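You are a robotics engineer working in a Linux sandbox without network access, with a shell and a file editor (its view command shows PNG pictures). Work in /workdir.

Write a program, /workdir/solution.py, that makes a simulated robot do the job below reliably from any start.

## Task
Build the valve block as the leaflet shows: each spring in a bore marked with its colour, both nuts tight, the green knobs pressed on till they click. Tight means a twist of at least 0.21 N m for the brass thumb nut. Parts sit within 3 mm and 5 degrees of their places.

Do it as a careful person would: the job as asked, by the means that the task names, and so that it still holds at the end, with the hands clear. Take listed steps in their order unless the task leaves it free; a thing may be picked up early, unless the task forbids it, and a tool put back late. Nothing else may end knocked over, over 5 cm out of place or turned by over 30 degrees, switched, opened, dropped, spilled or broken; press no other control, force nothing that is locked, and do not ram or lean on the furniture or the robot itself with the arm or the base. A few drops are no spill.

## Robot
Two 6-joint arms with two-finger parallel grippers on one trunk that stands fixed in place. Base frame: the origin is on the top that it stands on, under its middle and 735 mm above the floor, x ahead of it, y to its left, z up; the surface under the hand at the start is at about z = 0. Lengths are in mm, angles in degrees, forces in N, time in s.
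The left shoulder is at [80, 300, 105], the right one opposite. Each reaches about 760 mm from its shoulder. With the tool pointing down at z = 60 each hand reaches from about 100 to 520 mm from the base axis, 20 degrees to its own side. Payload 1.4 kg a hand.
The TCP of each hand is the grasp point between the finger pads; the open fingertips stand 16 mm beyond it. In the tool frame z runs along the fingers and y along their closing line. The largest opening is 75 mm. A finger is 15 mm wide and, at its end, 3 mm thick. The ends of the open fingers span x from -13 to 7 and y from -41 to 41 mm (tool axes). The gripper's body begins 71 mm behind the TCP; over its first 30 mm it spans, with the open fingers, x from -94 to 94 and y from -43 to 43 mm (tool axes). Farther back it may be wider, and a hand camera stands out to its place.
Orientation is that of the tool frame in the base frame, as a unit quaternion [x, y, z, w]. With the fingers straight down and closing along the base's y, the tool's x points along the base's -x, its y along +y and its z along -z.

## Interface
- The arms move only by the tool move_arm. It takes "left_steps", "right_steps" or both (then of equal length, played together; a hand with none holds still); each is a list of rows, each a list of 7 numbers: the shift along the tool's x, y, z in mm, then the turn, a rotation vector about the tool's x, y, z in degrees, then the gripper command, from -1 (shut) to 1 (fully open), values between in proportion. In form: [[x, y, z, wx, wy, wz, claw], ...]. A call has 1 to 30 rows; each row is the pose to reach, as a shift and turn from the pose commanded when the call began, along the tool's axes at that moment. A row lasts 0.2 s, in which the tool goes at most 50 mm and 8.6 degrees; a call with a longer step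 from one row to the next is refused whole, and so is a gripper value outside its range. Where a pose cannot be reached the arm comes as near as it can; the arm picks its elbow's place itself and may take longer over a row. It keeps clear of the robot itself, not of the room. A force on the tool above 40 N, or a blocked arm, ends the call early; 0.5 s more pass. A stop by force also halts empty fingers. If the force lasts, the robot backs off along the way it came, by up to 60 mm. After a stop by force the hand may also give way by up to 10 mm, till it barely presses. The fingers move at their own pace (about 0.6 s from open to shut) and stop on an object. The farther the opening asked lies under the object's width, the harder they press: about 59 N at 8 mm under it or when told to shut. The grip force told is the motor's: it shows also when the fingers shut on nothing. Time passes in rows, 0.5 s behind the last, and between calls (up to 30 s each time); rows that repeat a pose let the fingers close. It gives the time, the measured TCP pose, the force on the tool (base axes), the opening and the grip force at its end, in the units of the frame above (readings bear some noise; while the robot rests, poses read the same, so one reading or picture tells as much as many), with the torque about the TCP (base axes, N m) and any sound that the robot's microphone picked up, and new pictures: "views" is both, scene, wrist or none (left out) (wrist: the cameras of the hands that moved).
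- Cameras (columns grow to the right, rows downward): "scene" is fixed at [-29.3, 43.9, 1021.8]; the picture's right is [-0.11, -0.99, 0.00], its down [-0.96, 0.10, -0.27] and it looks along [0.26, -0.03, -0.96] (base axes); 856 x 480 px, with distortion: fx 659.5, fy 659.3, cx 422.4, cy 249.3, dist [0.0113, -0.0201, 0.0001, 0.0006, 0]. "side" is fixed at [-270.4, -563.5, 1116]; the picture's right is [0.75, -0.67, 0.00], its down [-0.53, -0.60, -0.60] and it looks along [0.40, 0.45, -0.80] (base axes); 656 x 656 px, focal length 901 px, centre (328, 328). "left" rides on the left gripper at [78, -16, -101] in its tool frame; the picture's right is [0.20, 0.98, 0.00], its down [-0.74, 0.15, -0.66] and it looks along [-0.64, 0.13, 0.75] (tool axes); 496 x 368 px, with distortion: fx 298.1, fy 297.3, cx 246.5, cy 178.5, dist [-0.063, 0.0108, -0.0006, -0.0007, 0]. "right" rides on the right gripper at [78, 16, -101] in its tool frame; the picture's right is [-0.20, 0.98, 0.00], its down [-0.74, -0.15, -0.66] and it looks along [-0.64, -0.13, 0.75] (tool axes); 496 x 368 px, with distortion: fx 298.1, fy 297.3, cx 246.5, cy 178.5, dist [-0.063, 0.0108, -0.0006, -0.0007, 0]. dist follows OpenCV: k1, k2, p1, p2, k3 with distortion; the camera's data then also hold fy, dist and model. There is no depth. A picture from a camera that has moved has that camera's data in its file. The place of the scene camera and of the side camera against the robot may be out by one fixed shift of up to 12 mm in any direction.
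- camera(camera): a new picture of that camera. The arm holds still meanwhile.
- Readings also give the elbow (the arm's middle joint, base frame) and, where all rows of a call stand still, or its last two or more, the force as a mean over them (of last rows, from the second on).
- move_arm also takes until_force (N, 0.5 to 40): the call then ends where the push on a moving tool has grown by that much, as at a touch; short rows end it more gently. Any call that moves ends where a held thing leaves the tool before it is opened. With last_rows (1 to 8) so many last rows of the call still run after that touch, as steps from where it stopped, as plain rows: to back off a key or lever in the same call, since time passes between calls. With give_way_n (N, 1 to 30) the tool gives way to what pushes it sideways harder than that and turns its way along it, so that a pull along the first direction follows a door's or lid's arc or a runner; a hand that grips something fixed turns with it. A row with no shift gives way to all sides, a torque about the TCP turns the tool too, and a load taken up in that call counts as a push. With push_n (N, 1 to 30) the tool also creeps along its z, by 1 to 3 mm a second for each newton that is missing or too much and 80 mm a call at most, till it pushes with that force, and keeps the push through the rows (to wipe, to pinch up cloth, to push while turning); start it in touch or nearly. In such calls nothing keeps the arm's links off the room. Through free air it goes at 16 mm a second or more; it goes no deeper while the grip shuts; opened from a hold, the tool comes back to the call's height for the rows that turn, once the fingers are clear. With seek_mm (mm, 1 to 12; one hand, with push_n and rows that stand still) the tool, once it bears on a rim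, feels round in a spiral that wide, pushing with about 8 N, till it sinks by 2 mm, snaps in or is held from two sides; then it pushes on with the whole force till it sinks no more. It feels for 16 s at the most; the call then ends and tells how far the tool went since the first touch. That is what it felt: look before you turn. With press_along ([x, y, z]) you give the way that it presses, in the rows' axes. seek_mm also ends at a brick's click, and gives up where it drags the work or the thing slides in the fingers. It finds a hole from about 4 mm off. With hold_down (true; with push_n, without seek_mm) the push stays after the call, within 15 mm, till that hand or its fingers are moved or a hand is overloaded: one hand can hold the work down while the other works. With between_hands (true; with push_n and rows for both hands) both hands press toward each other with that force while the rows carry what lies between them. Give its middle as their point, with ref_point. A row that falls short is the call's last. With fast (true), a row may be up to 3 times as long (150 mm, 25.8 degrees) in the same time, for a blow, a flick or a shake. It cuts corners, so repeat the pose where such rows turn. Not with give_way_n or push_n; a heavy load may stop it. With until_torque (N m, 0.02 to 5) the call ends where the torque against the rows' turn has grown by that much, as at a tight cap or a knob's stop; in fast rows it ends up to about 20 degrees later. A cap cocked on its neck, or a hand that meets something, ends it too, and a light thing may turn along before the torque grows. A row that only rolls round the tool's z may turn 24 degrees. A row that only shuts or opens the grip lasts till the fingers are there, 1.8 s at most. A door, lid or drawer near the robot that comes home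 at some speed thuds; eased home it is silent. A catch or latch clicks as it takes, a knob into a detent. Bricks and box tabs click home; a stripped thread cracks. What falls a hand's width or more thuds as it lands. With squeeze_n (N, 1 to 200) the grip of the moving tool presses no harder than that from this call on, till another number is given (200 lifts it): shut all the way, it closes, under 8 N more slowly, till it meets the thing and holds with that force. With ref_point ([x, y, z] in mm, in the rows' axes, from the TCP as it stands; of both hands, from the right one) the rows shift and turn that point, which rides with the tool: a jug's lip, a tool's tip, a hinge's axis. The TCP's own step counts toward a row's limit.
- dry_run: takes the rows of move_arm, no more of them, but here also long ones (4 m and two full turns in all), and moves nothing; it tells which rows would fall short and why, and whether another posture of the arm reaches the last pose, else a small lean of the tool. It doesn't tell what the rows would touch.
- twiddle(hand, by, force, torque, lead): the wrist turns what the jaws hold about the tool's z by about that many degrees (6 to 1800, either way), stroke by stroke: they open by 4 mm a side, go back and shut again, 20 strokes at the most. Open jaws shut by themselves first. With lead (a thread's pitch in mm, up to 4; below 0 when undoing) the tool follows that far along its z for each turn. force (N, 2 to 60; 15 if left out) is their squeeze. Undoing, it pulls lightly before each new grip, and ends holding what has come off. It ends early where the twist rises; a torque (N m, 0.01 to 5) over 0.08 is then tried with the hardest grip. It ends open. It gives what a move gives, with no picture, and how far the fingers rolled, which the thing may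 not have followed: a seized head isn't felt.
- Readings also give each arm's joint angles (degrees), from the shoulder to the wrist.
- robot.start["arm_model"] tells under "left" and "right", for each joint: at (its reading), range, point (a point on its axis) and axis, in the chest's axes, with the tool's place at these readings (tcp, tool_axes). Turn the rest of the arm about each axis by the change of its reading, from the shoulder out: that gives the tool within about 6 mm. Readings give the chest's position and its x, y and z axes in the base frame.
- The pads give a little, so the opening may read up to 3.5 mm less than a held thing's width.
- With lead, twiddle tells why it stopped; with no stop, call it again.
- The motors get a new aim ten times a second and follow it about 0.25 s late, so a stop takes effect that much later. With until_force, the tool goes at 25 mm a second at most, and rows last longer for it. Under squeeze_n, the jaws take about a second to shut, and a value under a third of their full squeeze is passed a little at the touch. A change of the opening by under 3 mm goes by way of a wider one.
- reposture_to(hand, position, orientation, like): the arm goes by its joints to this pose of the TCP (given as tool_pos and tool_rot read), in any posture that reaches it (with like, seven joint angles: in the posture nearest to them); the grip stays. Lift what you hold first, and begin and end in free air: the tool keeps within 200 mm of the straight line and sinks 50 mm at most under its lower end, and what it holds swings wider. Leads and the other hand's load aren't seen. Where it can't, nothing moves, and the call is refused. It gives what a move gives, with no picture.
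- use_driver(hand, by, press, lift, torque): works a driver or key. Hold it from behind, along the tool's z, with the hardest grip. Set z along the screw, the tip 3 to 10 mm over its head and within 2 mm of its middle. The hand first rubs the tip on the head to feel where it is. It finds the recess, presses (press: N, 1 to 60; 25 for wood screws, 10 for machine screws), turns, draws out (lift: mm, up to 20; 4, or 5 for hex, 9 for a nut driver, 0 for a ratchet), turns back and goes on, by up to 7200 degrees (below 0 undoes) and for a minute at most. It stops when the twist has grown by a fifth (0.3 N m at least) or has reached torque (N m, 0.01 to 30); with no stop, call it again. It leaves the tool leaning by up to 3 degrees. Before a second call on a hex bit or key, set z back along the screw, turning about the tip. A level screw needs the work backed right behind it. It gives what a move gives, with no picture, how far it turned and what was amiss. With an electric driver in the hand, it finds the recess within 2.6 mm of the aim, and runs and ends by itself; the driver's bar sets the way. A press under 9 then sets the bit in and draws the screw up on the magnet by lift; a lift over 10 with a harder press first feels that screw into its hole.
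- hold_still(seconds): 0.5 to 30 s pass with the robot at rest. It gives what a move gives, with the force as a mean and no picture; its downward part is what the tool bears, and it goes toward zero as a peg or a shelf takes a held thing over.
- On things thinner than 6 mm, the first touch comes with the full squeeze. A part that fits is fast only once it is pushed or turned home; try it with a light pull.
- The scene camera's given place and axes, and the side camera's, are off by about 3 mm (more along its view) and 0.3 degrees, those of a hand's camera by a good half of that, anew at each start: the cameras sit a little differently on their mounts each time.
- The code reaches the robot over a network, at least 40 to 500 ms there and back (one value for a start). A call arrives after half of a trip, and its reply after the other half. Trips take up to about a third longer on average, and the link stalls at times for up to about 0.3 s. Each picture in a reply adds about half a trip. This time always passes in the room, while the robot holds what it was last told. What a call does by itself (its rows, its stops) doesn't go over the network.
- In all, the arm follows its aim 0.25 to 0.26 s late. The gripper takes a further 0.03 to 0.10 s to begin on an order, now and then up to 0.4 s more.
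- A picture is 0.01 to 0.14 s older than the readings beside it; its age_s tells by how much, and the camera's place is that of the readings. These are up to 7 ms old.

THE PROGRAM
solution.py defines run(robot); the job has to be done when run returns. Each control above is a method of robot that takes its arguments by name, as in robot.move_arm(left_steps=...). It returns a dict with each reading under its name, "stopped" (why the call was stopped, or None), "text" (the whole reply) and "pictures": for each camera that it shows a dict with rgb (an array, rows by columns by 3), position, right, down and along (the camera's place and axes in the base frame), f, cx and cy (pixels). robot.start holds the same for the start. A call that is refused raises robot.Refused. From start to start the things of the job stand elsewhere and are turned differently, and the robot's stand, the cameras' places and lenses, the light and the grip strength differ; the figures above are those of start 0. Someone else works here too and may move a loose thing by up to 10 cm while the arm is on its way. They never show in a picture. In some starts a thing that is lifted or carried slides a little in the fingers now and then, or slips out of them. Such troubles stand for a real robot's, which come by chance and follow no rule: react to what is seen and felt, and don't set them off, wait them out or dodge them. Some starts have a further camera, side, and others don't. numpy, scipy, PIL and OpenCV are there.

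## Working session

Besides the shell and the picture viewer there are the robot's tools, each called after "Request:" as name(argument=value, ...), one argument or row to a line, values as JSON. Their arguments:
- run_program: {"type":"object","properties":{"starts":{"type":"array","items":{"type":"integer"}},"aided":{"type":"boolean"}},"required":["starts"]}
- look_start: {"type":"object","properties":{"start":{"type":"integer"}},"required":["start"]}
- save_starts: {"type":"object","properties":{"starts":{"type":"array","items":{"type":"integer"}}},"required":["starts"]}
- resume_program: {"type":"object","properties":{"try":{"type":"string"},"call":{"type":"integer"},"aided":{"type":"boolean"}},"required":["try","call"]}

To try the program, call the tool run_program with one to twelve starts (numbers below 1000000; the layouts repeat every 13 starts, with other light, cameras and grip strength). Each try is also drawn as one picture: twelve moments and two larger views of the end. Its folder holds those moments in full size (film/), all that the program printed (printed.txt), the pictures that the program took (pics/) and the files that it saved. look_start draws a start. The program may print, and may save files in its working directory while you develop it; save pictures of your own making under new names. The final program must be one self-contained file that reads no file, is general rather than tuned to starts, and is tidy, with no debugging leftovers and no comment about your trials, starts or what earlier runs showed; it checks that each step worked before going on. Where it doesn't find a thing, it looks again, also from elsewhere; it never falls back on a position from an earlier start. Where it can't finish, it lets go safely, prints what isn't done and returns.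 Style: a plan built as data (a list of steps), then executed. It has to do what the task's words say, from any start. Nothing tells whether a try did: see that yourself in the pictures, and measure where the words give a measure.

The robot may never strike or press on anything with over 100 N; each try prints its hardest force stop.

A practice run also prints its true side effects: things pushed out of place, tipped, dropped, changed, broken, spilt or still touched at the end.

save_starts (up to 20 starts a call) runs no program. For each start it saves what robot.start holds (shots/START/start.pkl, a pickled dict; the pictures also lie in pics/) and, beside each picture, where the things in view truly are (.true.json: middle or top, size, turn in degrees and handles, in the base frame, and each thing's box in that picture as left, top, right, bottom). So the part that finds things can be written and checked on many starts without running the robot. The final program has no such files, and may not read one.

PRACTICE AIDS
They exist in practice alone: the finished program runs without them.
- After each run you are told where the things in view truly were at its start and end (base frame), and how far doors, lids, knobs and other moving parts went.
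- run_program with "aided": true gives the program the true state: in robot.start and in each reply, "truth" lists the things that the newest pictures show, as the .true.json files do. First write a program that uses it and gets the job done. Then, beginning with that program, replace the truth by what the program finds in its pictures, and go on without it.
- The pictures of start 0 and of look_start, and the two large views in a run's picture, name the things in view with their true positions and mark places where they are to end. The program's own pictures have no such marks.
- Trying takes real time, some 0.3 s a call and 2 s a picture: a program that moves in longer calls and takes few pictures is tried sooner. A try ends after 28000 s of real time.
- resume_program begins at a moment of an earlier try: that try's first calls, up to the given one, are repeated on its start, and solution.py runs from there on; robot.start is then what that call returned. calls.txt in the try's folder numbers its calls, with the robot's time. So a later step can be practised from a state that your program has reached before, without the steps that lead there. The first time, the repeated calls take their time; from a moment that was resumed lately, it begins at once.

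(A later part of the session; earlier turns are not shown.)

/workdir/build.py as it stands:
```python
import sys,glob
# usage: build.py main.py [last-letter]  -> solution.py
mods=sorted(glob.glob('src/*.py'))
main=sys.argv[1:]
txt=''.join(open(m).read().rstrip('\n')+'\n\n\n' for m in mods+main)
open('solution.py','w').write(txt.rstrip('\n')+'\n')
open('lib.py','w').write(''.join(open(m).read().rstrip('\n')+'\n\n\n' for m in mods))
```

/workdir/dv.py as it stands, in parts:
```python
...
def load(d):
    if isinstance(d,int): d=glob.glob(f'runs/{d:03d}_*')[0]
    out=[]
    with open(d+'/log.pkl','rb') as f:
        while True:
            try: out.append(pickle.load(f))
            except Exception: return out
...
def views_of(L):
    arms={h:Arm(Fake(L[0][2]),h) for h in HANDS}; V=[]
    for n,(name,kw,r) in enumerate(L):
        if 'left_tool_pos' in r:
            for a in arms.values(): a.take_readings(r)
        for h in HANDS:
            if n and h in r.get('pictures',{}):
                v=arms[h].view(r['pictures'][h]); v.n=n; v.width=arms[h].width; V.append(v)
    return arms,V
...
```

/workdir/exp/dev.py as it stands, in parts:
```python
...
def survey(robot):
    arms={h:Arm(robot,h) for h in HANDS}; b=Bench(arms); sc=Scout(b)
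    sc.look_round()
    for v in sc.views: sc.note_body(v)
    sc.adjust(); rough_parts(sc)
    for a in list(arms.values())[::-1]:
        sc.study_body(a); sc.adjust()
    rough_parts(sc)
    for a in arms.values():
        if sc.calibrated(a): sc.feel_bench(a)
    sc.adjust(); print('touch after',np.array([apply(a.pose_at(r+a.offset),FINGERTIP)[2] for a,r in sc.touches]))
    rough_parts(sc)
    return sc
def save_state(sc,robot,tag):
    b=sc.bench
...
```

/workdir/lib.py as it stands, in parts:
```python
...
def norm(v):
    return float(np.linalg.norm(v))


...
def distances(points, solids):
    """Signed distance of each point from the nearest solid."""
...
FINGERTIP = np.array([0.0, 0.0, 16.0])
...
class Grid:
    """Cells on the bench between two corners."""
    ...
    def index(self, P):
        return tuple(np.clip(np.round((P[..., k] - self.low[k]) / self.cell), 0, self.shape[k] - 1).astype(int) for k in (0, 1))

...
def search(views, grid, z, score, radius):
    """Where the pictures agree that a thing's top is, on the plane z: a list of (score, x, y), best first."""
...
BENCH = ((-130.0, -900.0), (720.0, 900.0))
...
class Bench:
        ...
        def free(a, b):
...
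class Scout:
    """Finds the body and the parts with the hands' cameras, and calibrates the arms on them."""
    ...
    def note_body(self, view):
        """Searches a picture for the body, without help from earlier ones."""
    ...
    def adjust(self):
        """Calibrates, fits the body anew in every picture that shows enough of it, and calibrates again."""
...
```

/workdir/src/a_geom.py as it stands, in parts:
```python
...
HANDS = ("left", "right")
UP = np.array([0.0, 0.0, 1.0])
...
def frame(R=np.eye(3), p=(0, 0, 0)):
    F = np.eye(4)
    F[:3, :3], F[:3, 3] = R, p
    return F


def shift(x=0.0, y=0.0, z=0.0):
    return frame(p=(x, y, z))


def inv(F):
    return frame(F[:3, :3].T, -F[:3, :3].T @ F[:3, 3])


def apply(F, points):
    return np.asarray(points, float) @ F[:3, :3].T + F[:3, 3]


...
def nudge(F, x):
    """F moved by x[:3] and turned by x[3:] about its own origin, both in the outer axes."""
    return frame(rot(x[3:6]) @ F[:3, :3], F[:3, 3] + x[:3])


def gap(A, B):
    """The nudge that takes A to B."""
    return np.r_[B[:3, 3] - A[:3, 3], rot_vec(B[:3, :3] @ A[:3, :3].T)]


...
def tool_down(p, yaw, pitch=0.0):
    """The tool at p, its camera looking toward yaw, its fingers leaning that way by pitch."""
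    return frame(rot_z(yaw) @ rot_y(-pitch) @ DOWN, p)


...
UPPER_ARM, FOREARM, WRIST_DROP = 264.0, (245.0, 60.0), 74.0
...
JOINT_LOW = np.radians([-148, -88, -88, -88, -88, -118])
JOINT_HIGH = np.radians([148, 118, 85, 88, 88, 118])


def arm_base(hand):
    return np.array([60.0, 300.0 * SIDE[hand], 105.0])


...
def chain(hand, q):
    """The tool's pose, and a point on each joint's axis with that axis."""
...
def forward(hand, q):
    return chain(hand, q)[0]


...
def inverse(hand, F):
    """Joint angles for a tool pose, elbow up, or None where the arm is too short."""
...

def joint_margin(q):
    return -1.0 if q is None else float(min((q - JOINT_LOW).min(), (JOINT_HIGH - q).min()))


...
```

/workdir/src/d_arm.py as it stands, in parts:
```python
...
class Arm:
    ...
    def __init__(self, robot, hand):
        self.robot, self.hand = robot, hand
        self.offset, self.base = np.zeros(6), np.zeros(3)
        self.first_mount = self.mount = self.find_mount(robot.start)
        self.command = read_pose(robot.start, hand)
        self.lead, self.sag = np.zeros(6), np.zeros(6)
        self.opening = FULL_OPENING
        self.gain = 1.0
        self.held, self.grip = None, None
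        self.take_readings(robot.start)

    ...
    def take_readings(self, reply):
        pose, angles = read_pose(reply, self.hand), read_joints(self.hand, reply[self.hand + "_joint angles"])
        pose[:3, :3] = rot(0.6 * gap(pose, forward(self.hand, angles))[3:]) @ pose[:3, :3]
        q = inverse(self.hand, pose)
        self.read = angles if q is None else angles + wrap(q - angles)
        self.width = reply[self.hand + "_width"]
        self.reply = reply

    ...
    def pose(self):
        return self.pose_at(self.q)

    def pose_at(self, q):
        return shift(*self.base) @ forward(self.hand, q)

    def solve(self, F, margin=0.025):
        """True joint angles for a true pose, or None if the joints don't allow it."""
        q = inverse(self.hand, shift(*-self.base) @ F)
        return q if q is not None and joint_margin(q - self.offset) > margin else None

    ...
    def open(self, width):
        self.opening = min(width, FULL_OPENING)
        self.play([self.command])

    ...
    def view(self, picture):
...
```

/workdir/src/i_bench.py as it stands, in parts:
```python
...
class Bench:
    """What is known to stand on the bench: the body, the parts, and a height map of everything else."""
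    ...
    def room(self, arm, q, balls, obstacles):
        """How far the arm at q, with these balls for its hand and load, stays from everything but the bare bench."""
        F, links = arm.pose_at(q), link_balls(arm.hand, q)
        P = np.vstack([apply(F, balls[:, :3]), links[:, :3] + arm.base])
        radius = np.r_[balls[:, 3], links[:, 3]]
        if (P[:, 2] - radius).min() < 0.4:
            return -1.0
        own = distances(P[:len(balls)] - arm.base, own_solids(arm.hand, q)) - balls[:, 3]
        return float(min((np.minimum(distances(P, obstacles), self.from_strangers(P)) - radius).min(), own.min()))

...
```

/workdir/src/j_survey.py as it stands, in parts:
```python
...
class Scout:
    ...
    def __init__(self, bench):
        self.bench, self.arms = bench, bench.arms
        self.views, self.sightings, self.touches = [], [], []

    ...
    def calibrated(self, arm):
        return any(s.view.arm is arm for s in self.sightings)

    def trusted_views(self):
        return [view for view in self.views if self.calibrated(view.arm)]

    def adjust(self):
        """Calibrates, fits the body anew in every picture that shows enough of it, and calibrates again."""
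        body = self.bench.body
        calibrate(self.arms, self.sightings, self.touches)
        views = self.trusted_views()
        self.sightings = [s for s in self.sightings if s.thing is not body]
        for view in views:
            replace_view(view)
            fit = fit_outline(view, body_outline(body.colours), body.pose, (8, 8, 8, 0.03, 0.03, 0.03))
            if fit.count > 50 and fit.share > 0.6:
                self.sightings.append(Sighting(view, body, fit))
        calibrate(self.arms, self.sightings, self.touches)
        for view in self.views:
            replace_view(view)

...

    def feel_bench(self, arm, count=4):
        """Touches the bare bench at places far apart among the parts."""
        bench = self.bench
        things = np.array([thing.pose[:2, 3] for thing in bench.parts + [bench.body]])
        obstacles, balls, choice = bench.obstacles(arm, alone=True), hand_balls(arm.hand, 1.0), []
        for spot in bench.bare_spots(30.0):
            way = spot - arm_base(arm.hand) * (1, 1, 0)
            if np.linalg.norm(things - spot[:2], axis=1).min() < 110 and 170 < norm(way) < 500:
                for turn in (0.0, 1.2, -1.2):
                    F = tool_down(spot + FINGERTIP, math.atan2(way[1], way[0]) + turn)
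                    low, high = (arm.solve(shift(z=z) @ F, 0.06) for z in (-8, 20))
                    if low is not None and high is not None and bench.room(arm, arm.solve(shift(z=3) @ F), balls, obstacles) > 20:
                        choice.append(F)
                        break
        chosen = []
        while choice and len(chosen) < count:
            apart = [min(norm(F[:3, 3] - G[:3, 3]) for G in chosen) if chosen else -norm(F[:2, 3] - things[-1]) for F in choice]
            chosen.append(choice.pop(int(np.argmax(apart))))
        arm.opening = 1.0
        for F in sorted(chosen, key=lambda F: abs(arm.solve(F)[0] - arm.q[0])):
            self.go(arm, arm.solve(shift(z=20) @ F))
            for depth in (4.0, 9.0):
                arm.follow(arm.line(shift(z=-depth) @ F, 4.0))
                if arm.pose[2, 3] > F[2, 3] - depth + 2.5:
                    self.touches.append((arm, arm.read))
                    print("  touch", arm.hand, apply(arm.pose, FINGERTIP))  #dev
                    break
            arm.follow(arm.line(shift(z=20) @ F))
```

```bash
cd /workdir && python3 - <<'E'
p='src/a_geom.py'; s=open(p).read()
s=s.replace('''def joint_margin(q):''','''def flex(q):
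    """How far the joints yield to the arm's own weight, unseen by the motors."""
    hand = -157 * math.sin(q[1] + q[2] + q[3] - math.pi / 2) - 22 * math.cos(q[5])
    fore = hand + FOREARM[0] * math.cos(q[1] + q[2]) + FOREARM[1] * math.sin(q[1] + q[2])
    sideways = -83 * math.sin(q[4]) + 22 * math.sin(q[5])
    return JOINT_YIELD * (0, fore + UPPER_ARM * math.sin(q[1]), fore, hand, sideways, 0)


def joint_margin(q):''')
s=s.replace("JOINT_HIGH = np","JOINT_YIELD = np.radians([0, 0.43, 0.1, 1.5, 1.5, 0]) / 300\nJOINT_HIGH = np").replace("JOINT_YIELD = np.radians([0, 0.43, 0.1, 1.5, 1.5, 0]) / 300\nJOINT_HIGH = np.radians([148, 118, 85, 88, 88, 118])","JOINT_HIGH = np.radians([148, 118, 85, 88, 88, 118])\nJOINT_YIELD = np.radians([0, 0.43, 0.1, 1.5, 1.5, 0]) / 300")
open(p,'w').write(s)
p='src/d_arm.py'; s=open(p).read()
s=s.replace("self.offset, self.base = np.zeros(6), np.zeros(3)","self.offset, self.stand = np.zeros(6), frame()")
s=s.replace("return shift(*self.base) @ forward(self.hand, q)","return self.stand @ forward(self.hand, q + flex(q))")
s=s.replace('''        q = inverse(self.hand, shift(*-self.base) @ F)
        return q if q is not None and joint_margin(q - self.offset) > margin else None''','''        q = inverse(self.hand, inv(self.stand) @ F)
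        return q - flex(q) if q is not None and joint_margin(q - flex(q) - self.offset) > margin else None''')
open(p,'w').write(s)
p='src/i_bench.py'; s=open(p).read()
s=s.replace("links[:, :3] + arm.base]","apply(arm.stand, links[:, :3])]").replace("distances(P[:len(balls)] - arm.base,","distances(apply(inv(arm.stand), P[:len(balls)]),")
open(p,'w').write(s)
open('src/f_calibrate.py','w').write('''# ---------------------------------------------------------------- calibrating the arms on what they see and touch
# An arm's errors: six joint offsets, the shift (3) and tilt (2) of its stand, and the shift and turn of its camera.

JOINT_PLAY = np.radians([0.1, 0.06, 0.06, 0.08, 0.08, 0.25])
ARM_DOUBT = np.r_[np.radians([1.2, 1, 1.2, 4, 2, 4]), 4, 5, 4, np.radians([0.9, 1.2]), 0.35, 0.35, 0.35, np.radians([0.25] * 3)]
ERRORS = len(ARM_DOUBT)
STANDS_DIFFER = math.radians(0.5)


class Sighting:
    """A thing that stands level, as fitted in one picture; kept in the camera's frame."""

    def __init__(self, view, thing, fit):
        R = np.kron(np.eye(2), view.pose[:3, :3])
        self.view, self.thing, self.seen = view, thing, inv(view.pose) @ fit.pose
        self.doubt = np.linalg.inv(R.T @ fit.info @ R + np.diag([1e-4] * 3 + [0.1] * 3))


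def arm_effects(arm, read, point):
    """How a thing at point seems to move with each of the arm's errors."""
    F, points, axes = chain(arm.hand, read + arm.offset)
    R, point, level = F[:3, :3].T, apply(inv(arm.stand), point), np.eye(2, 3)
    return np.vstack([np.hstack([np.cross(axes, point - points), axes]), np.eye(3, 6), np.hstack([np.cross(level, point), level]),
                      np.hstack([R, 0 * R]), np.hstack([np.cross(R, point - apply(F, arm.mount[:3, 3])), R])]).T


def replace_view(view):
    view.pose = view.arm.pose_at(view.read + view.arm.offset) @ view.arm.mount


def arms_prior(arms):
    """Readings are about right in place, though not in angle, where the hand hangs straight ahead of its shoulder;
    and the two stands lean about alike."""
    W = np.zeros((2 * ERRORS, 2 * ERRORS))
    for k, arm in enumerate(arms.values()):
        home = tool_down(arm_base(arm.hand) + (320, 0, 0), 0.0)
        A = np.eye(ERRORS)
        A[6:9, :11] = arm_effects(arm, inverse(arm.hand, home) - arm.offset, home[:3, 3])[:3, :11]
        W[k * ERRORS:(k + 1) * ERRORS, k * ERRORS:(k + 1) * ERRORS] = A.T * ARM_DOUBT ** -2.0 @ A
    apart = (np.eye(2, 2 * ERRORS, 9) - np.eye(2, 2 * ERRORS, ERRORS + 9)) / STANDS_DIFFER
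    W += apart.T @ apart
    return W, -W @ np.concatenate([np.r_[a.offset, gap(frame(), a.stand)[:5], gap(a.first_mount, a.mount)] for a in arms.values()])


def calibrate(arms, sightings, touches):
    """Adjusts the arms' errors and the things' places until all sightings agree, and the fingertips lie on the
    bench at each of the touches (arm, joint readings)."""
    things = list(dict.fromkeys(s.thing for s in sightings))
    own, size = 2 * ERRORS, 2 * ERRORS + 3 * len(things)
    for turn in range(10):
        H, g = 1e-5 * np.eye(size), np.zeros(size)
        H[:own, :own], g[:own] = arms_prior(arms)
        for s in sightings:
            replace_view(s.view)
            seen, R = s.view.pose @ s.seen, np.kron(np.eye(2), s.view.pose[:3, :3])
            effects = arm_effects(s.view.arm, s.view.read, seen[:3, 3])
            W = np.linalg.inv(R @ s.doubt @ R.T + effects[:, :6] * JOINT_PLAY ** 2 @ effects[:, :6].T
                              + np.diag([0.05] * 3 + [1e-6] * 3))
            miss, J = gap(seen, s.thing.pose), np.zeros((6, size))
            k, n = ERRORS * HANDS.index(s.view.arm.hand), own + 3 * things.index(s.thing)
            J[:, k:k + ERRORS], J[[0, 1, 5], [n, n + 1, n + 2]] = effects, -1
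            if turn > 3:
                W = W / (1 + miss @ W @ miss / 12)
            H, g = H + J.T @ W @ J, g + J.T @ W @ miss
        for arm, read in touches:
            tip, k, J = apply(arm.pose_at(read + arm.offset), FINGERTIP), ERRORS * HANDS.index(arm.hand), np.zeros(size)
            J[k:k + 11] = arm_effects(arm, read, tip)[2, :11]
            weight = 1 / (0.16 + (turn > 3) * tip[2] ** 2 / 9)
            H, g = H + weight * np.outer(J, J), g - weight * J * tip[2]
        x = np.linalg.solve(H, g)
        for arm, change in zip(arms.values(), x[:own].reshape(2, ERRORS)):
            arm.offset, arm.mount = arm.offset + change[:6], nudge(arm.mount, change[11:])
            arm.stand = nudge(arm.stand, np.r_[change[6:11], 0])
        for thing, change in zip(things, x[own:].reshape(-1, 3)):
            thing.pose = nudge(thing.pose, np.r_[change[:2], 0, 0, 0, change[2]])
''')
E
python3 build.py; cat >> dv.py <<'E'
import json
def truth(s): return json.load(open(glob.glob(f'shots/{s%13}/pics/*scene*.true.json')[0]))['things']
def surveyed(d,nv=34):
    L=load(d); arms,V=views_of(L); b=Bench(arms); sc=Scout(b); sc.views=V[:nv]
    for v in sc.views: sc.note_body(v)
    sc.adjust(); return L,sc,V
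E
cat > t32.py <<'E'
from dv import *
q=np.radians([10,20,10,40,30,50]); F,pts,ax=chain('left',q); c=.5*(pts[4]+F[:3,3]); print([np.cross(c-pts[k],-UP)@ax[k] for k in range(1,5)],flex(q)[1:5]/JOINT_YIELD[1:5])
for d in ('runs/013_start11','runs/013_start15','runs/011_start2','runs/011_start3'):
    L,sc,V=surveyed(d); arms=sc.arms
    T=[]
    for n,(name,kw,r) in enumerate(L):
        if name=='move_arm' and kw['views']=='none' and n>40:
            h='left' if 'left_steps' in kw else 'right'; a=arms[h]; a.take_readings(r); z=apply(a.pose,FINGERTIP)[2]
            if r[h+'_width']<2 and z<10: T.append((a,a.read))
    tz=lambda:np.array([apply(a.pose_at(r+a.offset),FINGERTIP)[2] for a,r in T])
    print(d,'survey only',tz(),sc.bench.body.pose[:2,3])
    sc.views=V[:46]; sc.adjust(); sc.adjust(); print('  +close',tz(),sc.bench.body.pose[:2,3])
    sc.touches=T; sc.adjust(); print('  +touch',tz(),sc.bench.body.pose[:2,3],*[np.degrees(gap(frame(),a.stand)[3:5]) for a in arms.values()])
    print('  home err',*[gap(tool_down(arm_base(h)+(320,0,0),0.),a.pose_at(a.offset+inverse(h,tool_down(arm_base(h)+(320,0,0),0.))))[:3] for h,a in arms.items()])
E
python3 t32.py
```

```text
[np.float64(371.9940300684262), np.float64(281.7007122304497), np.float64(39.52448830326223), np.float64(-25.341060335756808)] [372.03 281.73  39.56 -24.65]
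runs/013_start11 survey only [-0.07 -0.43  0.43  1.06  1.55  1.26 -0.3  -1.1  -0.85] [260.66  98.9 ]
  +close [ 0.38  0.49  0.18 -0.78  1.06  0.77  0.49 -0.25 -0.25] [260.74  99.07]
  +touch [ 0.    0.06  0.14 -0.09  0.17 -0.12  0.08 -0.04 -0.03] [260.67  99.19] [-0.19 -1.24] [ 0.17 -1.41]
  home err [-0.16  0.78  0.82] [-0.04 -1.06  0.55]
runs/013_start15 survey only [-0.77 -1.03 -1.21 -1.34 -1.64 -0.55 -0.05] [259.59  -2.35]
  +close [ 0.23  0.56  0.33 -0.54 -0.5  -0.17 -0.28] [259.71  -2.35]
  +touch [-0.    0.12 -0.03 -0.11 -0.02  0.02 -0.12] [259.68  -2.29] [ 0.18 -0.33] [-0.04 -0.39]
  home err [-0.51  0.32 -0.06] [-0.22 -2.54  0.64]
runs/011_start2 survey only [-1.6  -1.14] [259.49  -2.02]
  +close [-0.42  0.12] [259.93  -2.42]
  +touch [-0.06  0.04] [259.99  -2.35] [ 0.24 -0.44] [ 0.1 -0.5]
  home err [-0.41  0.19  0.63] [-0.29 -2.44  0.61]
runs/011_start3 survey only [-0.25 -0.89] [259.84 -98.65]
  +close [-0.55 -0.49] [259.53 -98.68]
  +touch [-0.04 -0.27] [259.63 -98.58] [ 0.22 -1.26] [ 0.   -1.04]
  home err [ 0.3  -0.04  0.34] [-0.56  0.36  0.76]
```

```bash
cd /workdir && python3 - <<'E'
p='src/f_calibrate.py'; s=open(p).read()
a=s.index("        for arm, read in touches:"); b=s.index("        x = np.linalg.solve(H, g)")
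s=s[:a]+s[b:]
s=s.replace('''def calibrate(arms, sightings, touches):
    """Adjusts the arms' errors and the things' places until all sightings agree, and the fingertips lie on the
    bench at each of the touches (arm, joint readings)."""''','''def calibrate(arms, sightings):
    """Adjusts the arms' errors and the things' places until all sightings agree."""''').replace(" on what they see and touch"," on what they see")
s=s.replace("4, 5, 4, np.radians([0.9","1.5, 2, 1.5, np.radians([0.9")
open(p,'w').write(s)
p='src/j_survey.py'; s=open(p).read()
s=s[:s.index("\n    def feel_bench")]
s=s.replace("self.views, self.sightings, self.touches = [], [], []","self.views, self.sightings = [], []").replace(", self.touches)",")")
open(p,'w').write(s)
p='exp/dev.py'; s=open(p).read()
a=s.index("    for a in arms.values():\n        if sc.calibrated(a): sc.feel_bench"); b=s.index("    return sc\ndef save_state")
s=s[:a]+s[b:]
open(p,'w').write(s)
E
python3 build.py; cat > t33.py <<'E'
from dv import *
import re
runs=sorted(glob.glob('runs/008_*'))+['runs/007_start0']+sorted(glob.glob('runs/009_*'))+['runs/011_start2','runs/011_start3','runs/013_start15']
out=[]
for d in runs:
    s=int(d.split('start')[1]); L,sc,V=surveyed(d,26 if d<'runs/009' else 34)
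    V=sc.trusted_views(); G=Grid(*BENCH,2.); hits=search(V,G,44,liner_score,12.5)
    T=[np.array(t['centre'][:2]) for t in truth(s) if 'liner' in t['name']]
    sco=[max([h[0] for h in hits if norm(h[1:]-t)<8] or [0]) for t in T]; false=[h for h in hits if min(norm(h[1:]-t) for t in T)>12]
    print(d,np.array(sco),'false',[(round(h[0],2),int(h[1]),int(h[2])) for h in false[:3]])
    for v in V:
        v.cache={}; v.rgb=v.rgb.astype(np.float16); v.free=v.free.astype(np.uint8); v.hand=v.arm.hand; del v.arm
    pickle.dump((s,V,sc.bench.body.pose,sc.bench.body.colours),open('sv/%s.pkl'%d[5:],'wb'))
E
mkdir -p sv; time python3 t33.py
```

```text
runs/008_start1 [0.88 0.92 0.78 0.89] false [(0.76, 98, 746), (0.56, 286, -756), (0.47, 214, -548)]
runs/008_start10 [0.91 0.86 0.82 0.  ] false [(0.58, 214, -136), (0.36, 152, 530), (0.25, 558, 340)]
runs/008_start11 [0.59 0.91 0.89 0.91] false [(0.5, 214, -364), (0.45, 598, 244), (0.44, 342, -754)]
runs/008_start12 [0.74 0.88 0.84 0.92] false [(0.49, 210, -166), (0.36, 210, -108), (0.28, 272, 502)]
runs/008_start2 [0.76 0.74 0.86 0.9 ] false [(0.74, 100, 848), (0.57, 214, -454), (0.45, 214, -514)]
runs/008_start3 [0.89 0.92 0.91 0.89] false [(0.76, 94, 746), (0.44, 288, -756), (0.42, 214, -546)]
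runs/008_start4 [0.92 0.93 0.83 0.91] false [(0.74, 96, 846), (0.47, 214, -456), (0.43, 216, -574)]
runs/008_start5 [0.86 0.92 0.9  0.  ] false [(0.76, 224, -768), (0.75, 236, 134), (0.45, 222, -708)]
runs/008_start6 [0.92 0.72 0.79 0.89] false [(0.55, 290, -758), (0.47, 214, -548), (0.44, 94, 746)]
runs/008_start7 [0.88 0.91 0.88 0.79] false [(0.75, 92, 796), (0.41, 222, -554), (0.39, 218, -504)]
runs/008_start8 [0.87 0.88 0.91 0.89] false [(0.74, 96, 844), (0.54, 216, -454), (0.43, 216, -512)]
runs/008_start9 [0.93 0.89 0.92 0.9 ] false [(0.68, 96, 844), (0.6, 338, 300), (0.48, 214, -446)]
runs/007_start0 [0.92 0.91 0.87 0.93] false [(0.58, 170, -468), (0.53, 170, -408), (0.43, 170, -526)]
runs/009_start0 [0.94 0.91 0.87 0.93] false [(0.52, 170, -468), (0.52, 170, -408), (0.41, 176, -512)]
runs/009_start10 [0.94 0.87 0.79 0.76] false [(0.42, 604, 194), (0.41, 216, -138), (0.4, 218, -172)]
runs/009_start11 [0.65 0.94 0.88 0.93] false [(0.49, 214, -422), (0.48, 214, -362), (0.39, 342, -752)]
runs/009_start4 [0.93 0.94 0.83 0.93] false [(0.74, 96, 844), (0.57, 212, -456), (0.34, 594, -16)]
runs/009_start5 [0.87 0.92 0.91 0.  ] false [(0.76, 222, -770), (0.37, 220, -744), (0.34, 568, -332)]
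runs/009_start8 [0.9  0.86 0.91 0.91] false [(0.75, 96, 844), (0.58, 216, -454), (0.47, 588, -148)]
runs/011_start2 [0.79 0.76 0.89 0.89] false [(0.75, 96, 854), (0.53, 216, -454), (0.29, 590, 18)]
runs/011_start3 [0.89 0.94 0.91 0.71] false [(0.61, 224, -806), (0.53, 94, 744), (0.45, 288, -756)]
runs/013_start15 [0.86 0.81 0.93 0.85] false [(0.75, 98, 856), (0.52, 216, -456), (0.47, 588, 16)]
real	0m53.475s
user	0m51.625s
sys	0m3.027s
```

```bash
cd /workdir && wc -l src/*.py exp/dev.py exp/e5.py dv.py build.py
```

```text
  168 src/a_geom.py
  268 src/b_view.py
   99 src/c_space.py
  186 src/d_arm.py
   62 src/e_block.py
   69 src/f_calibrate.py
  135 src/g_search.py
  100 src/h_parts.py
  126 src/i_bench.py
   85 src/j_survey.py
  198 src/k_handle.py
   52 exp/dev.py
   28 exp/e5.py
   96 dv.py
    7 build.py
 1679 total
```

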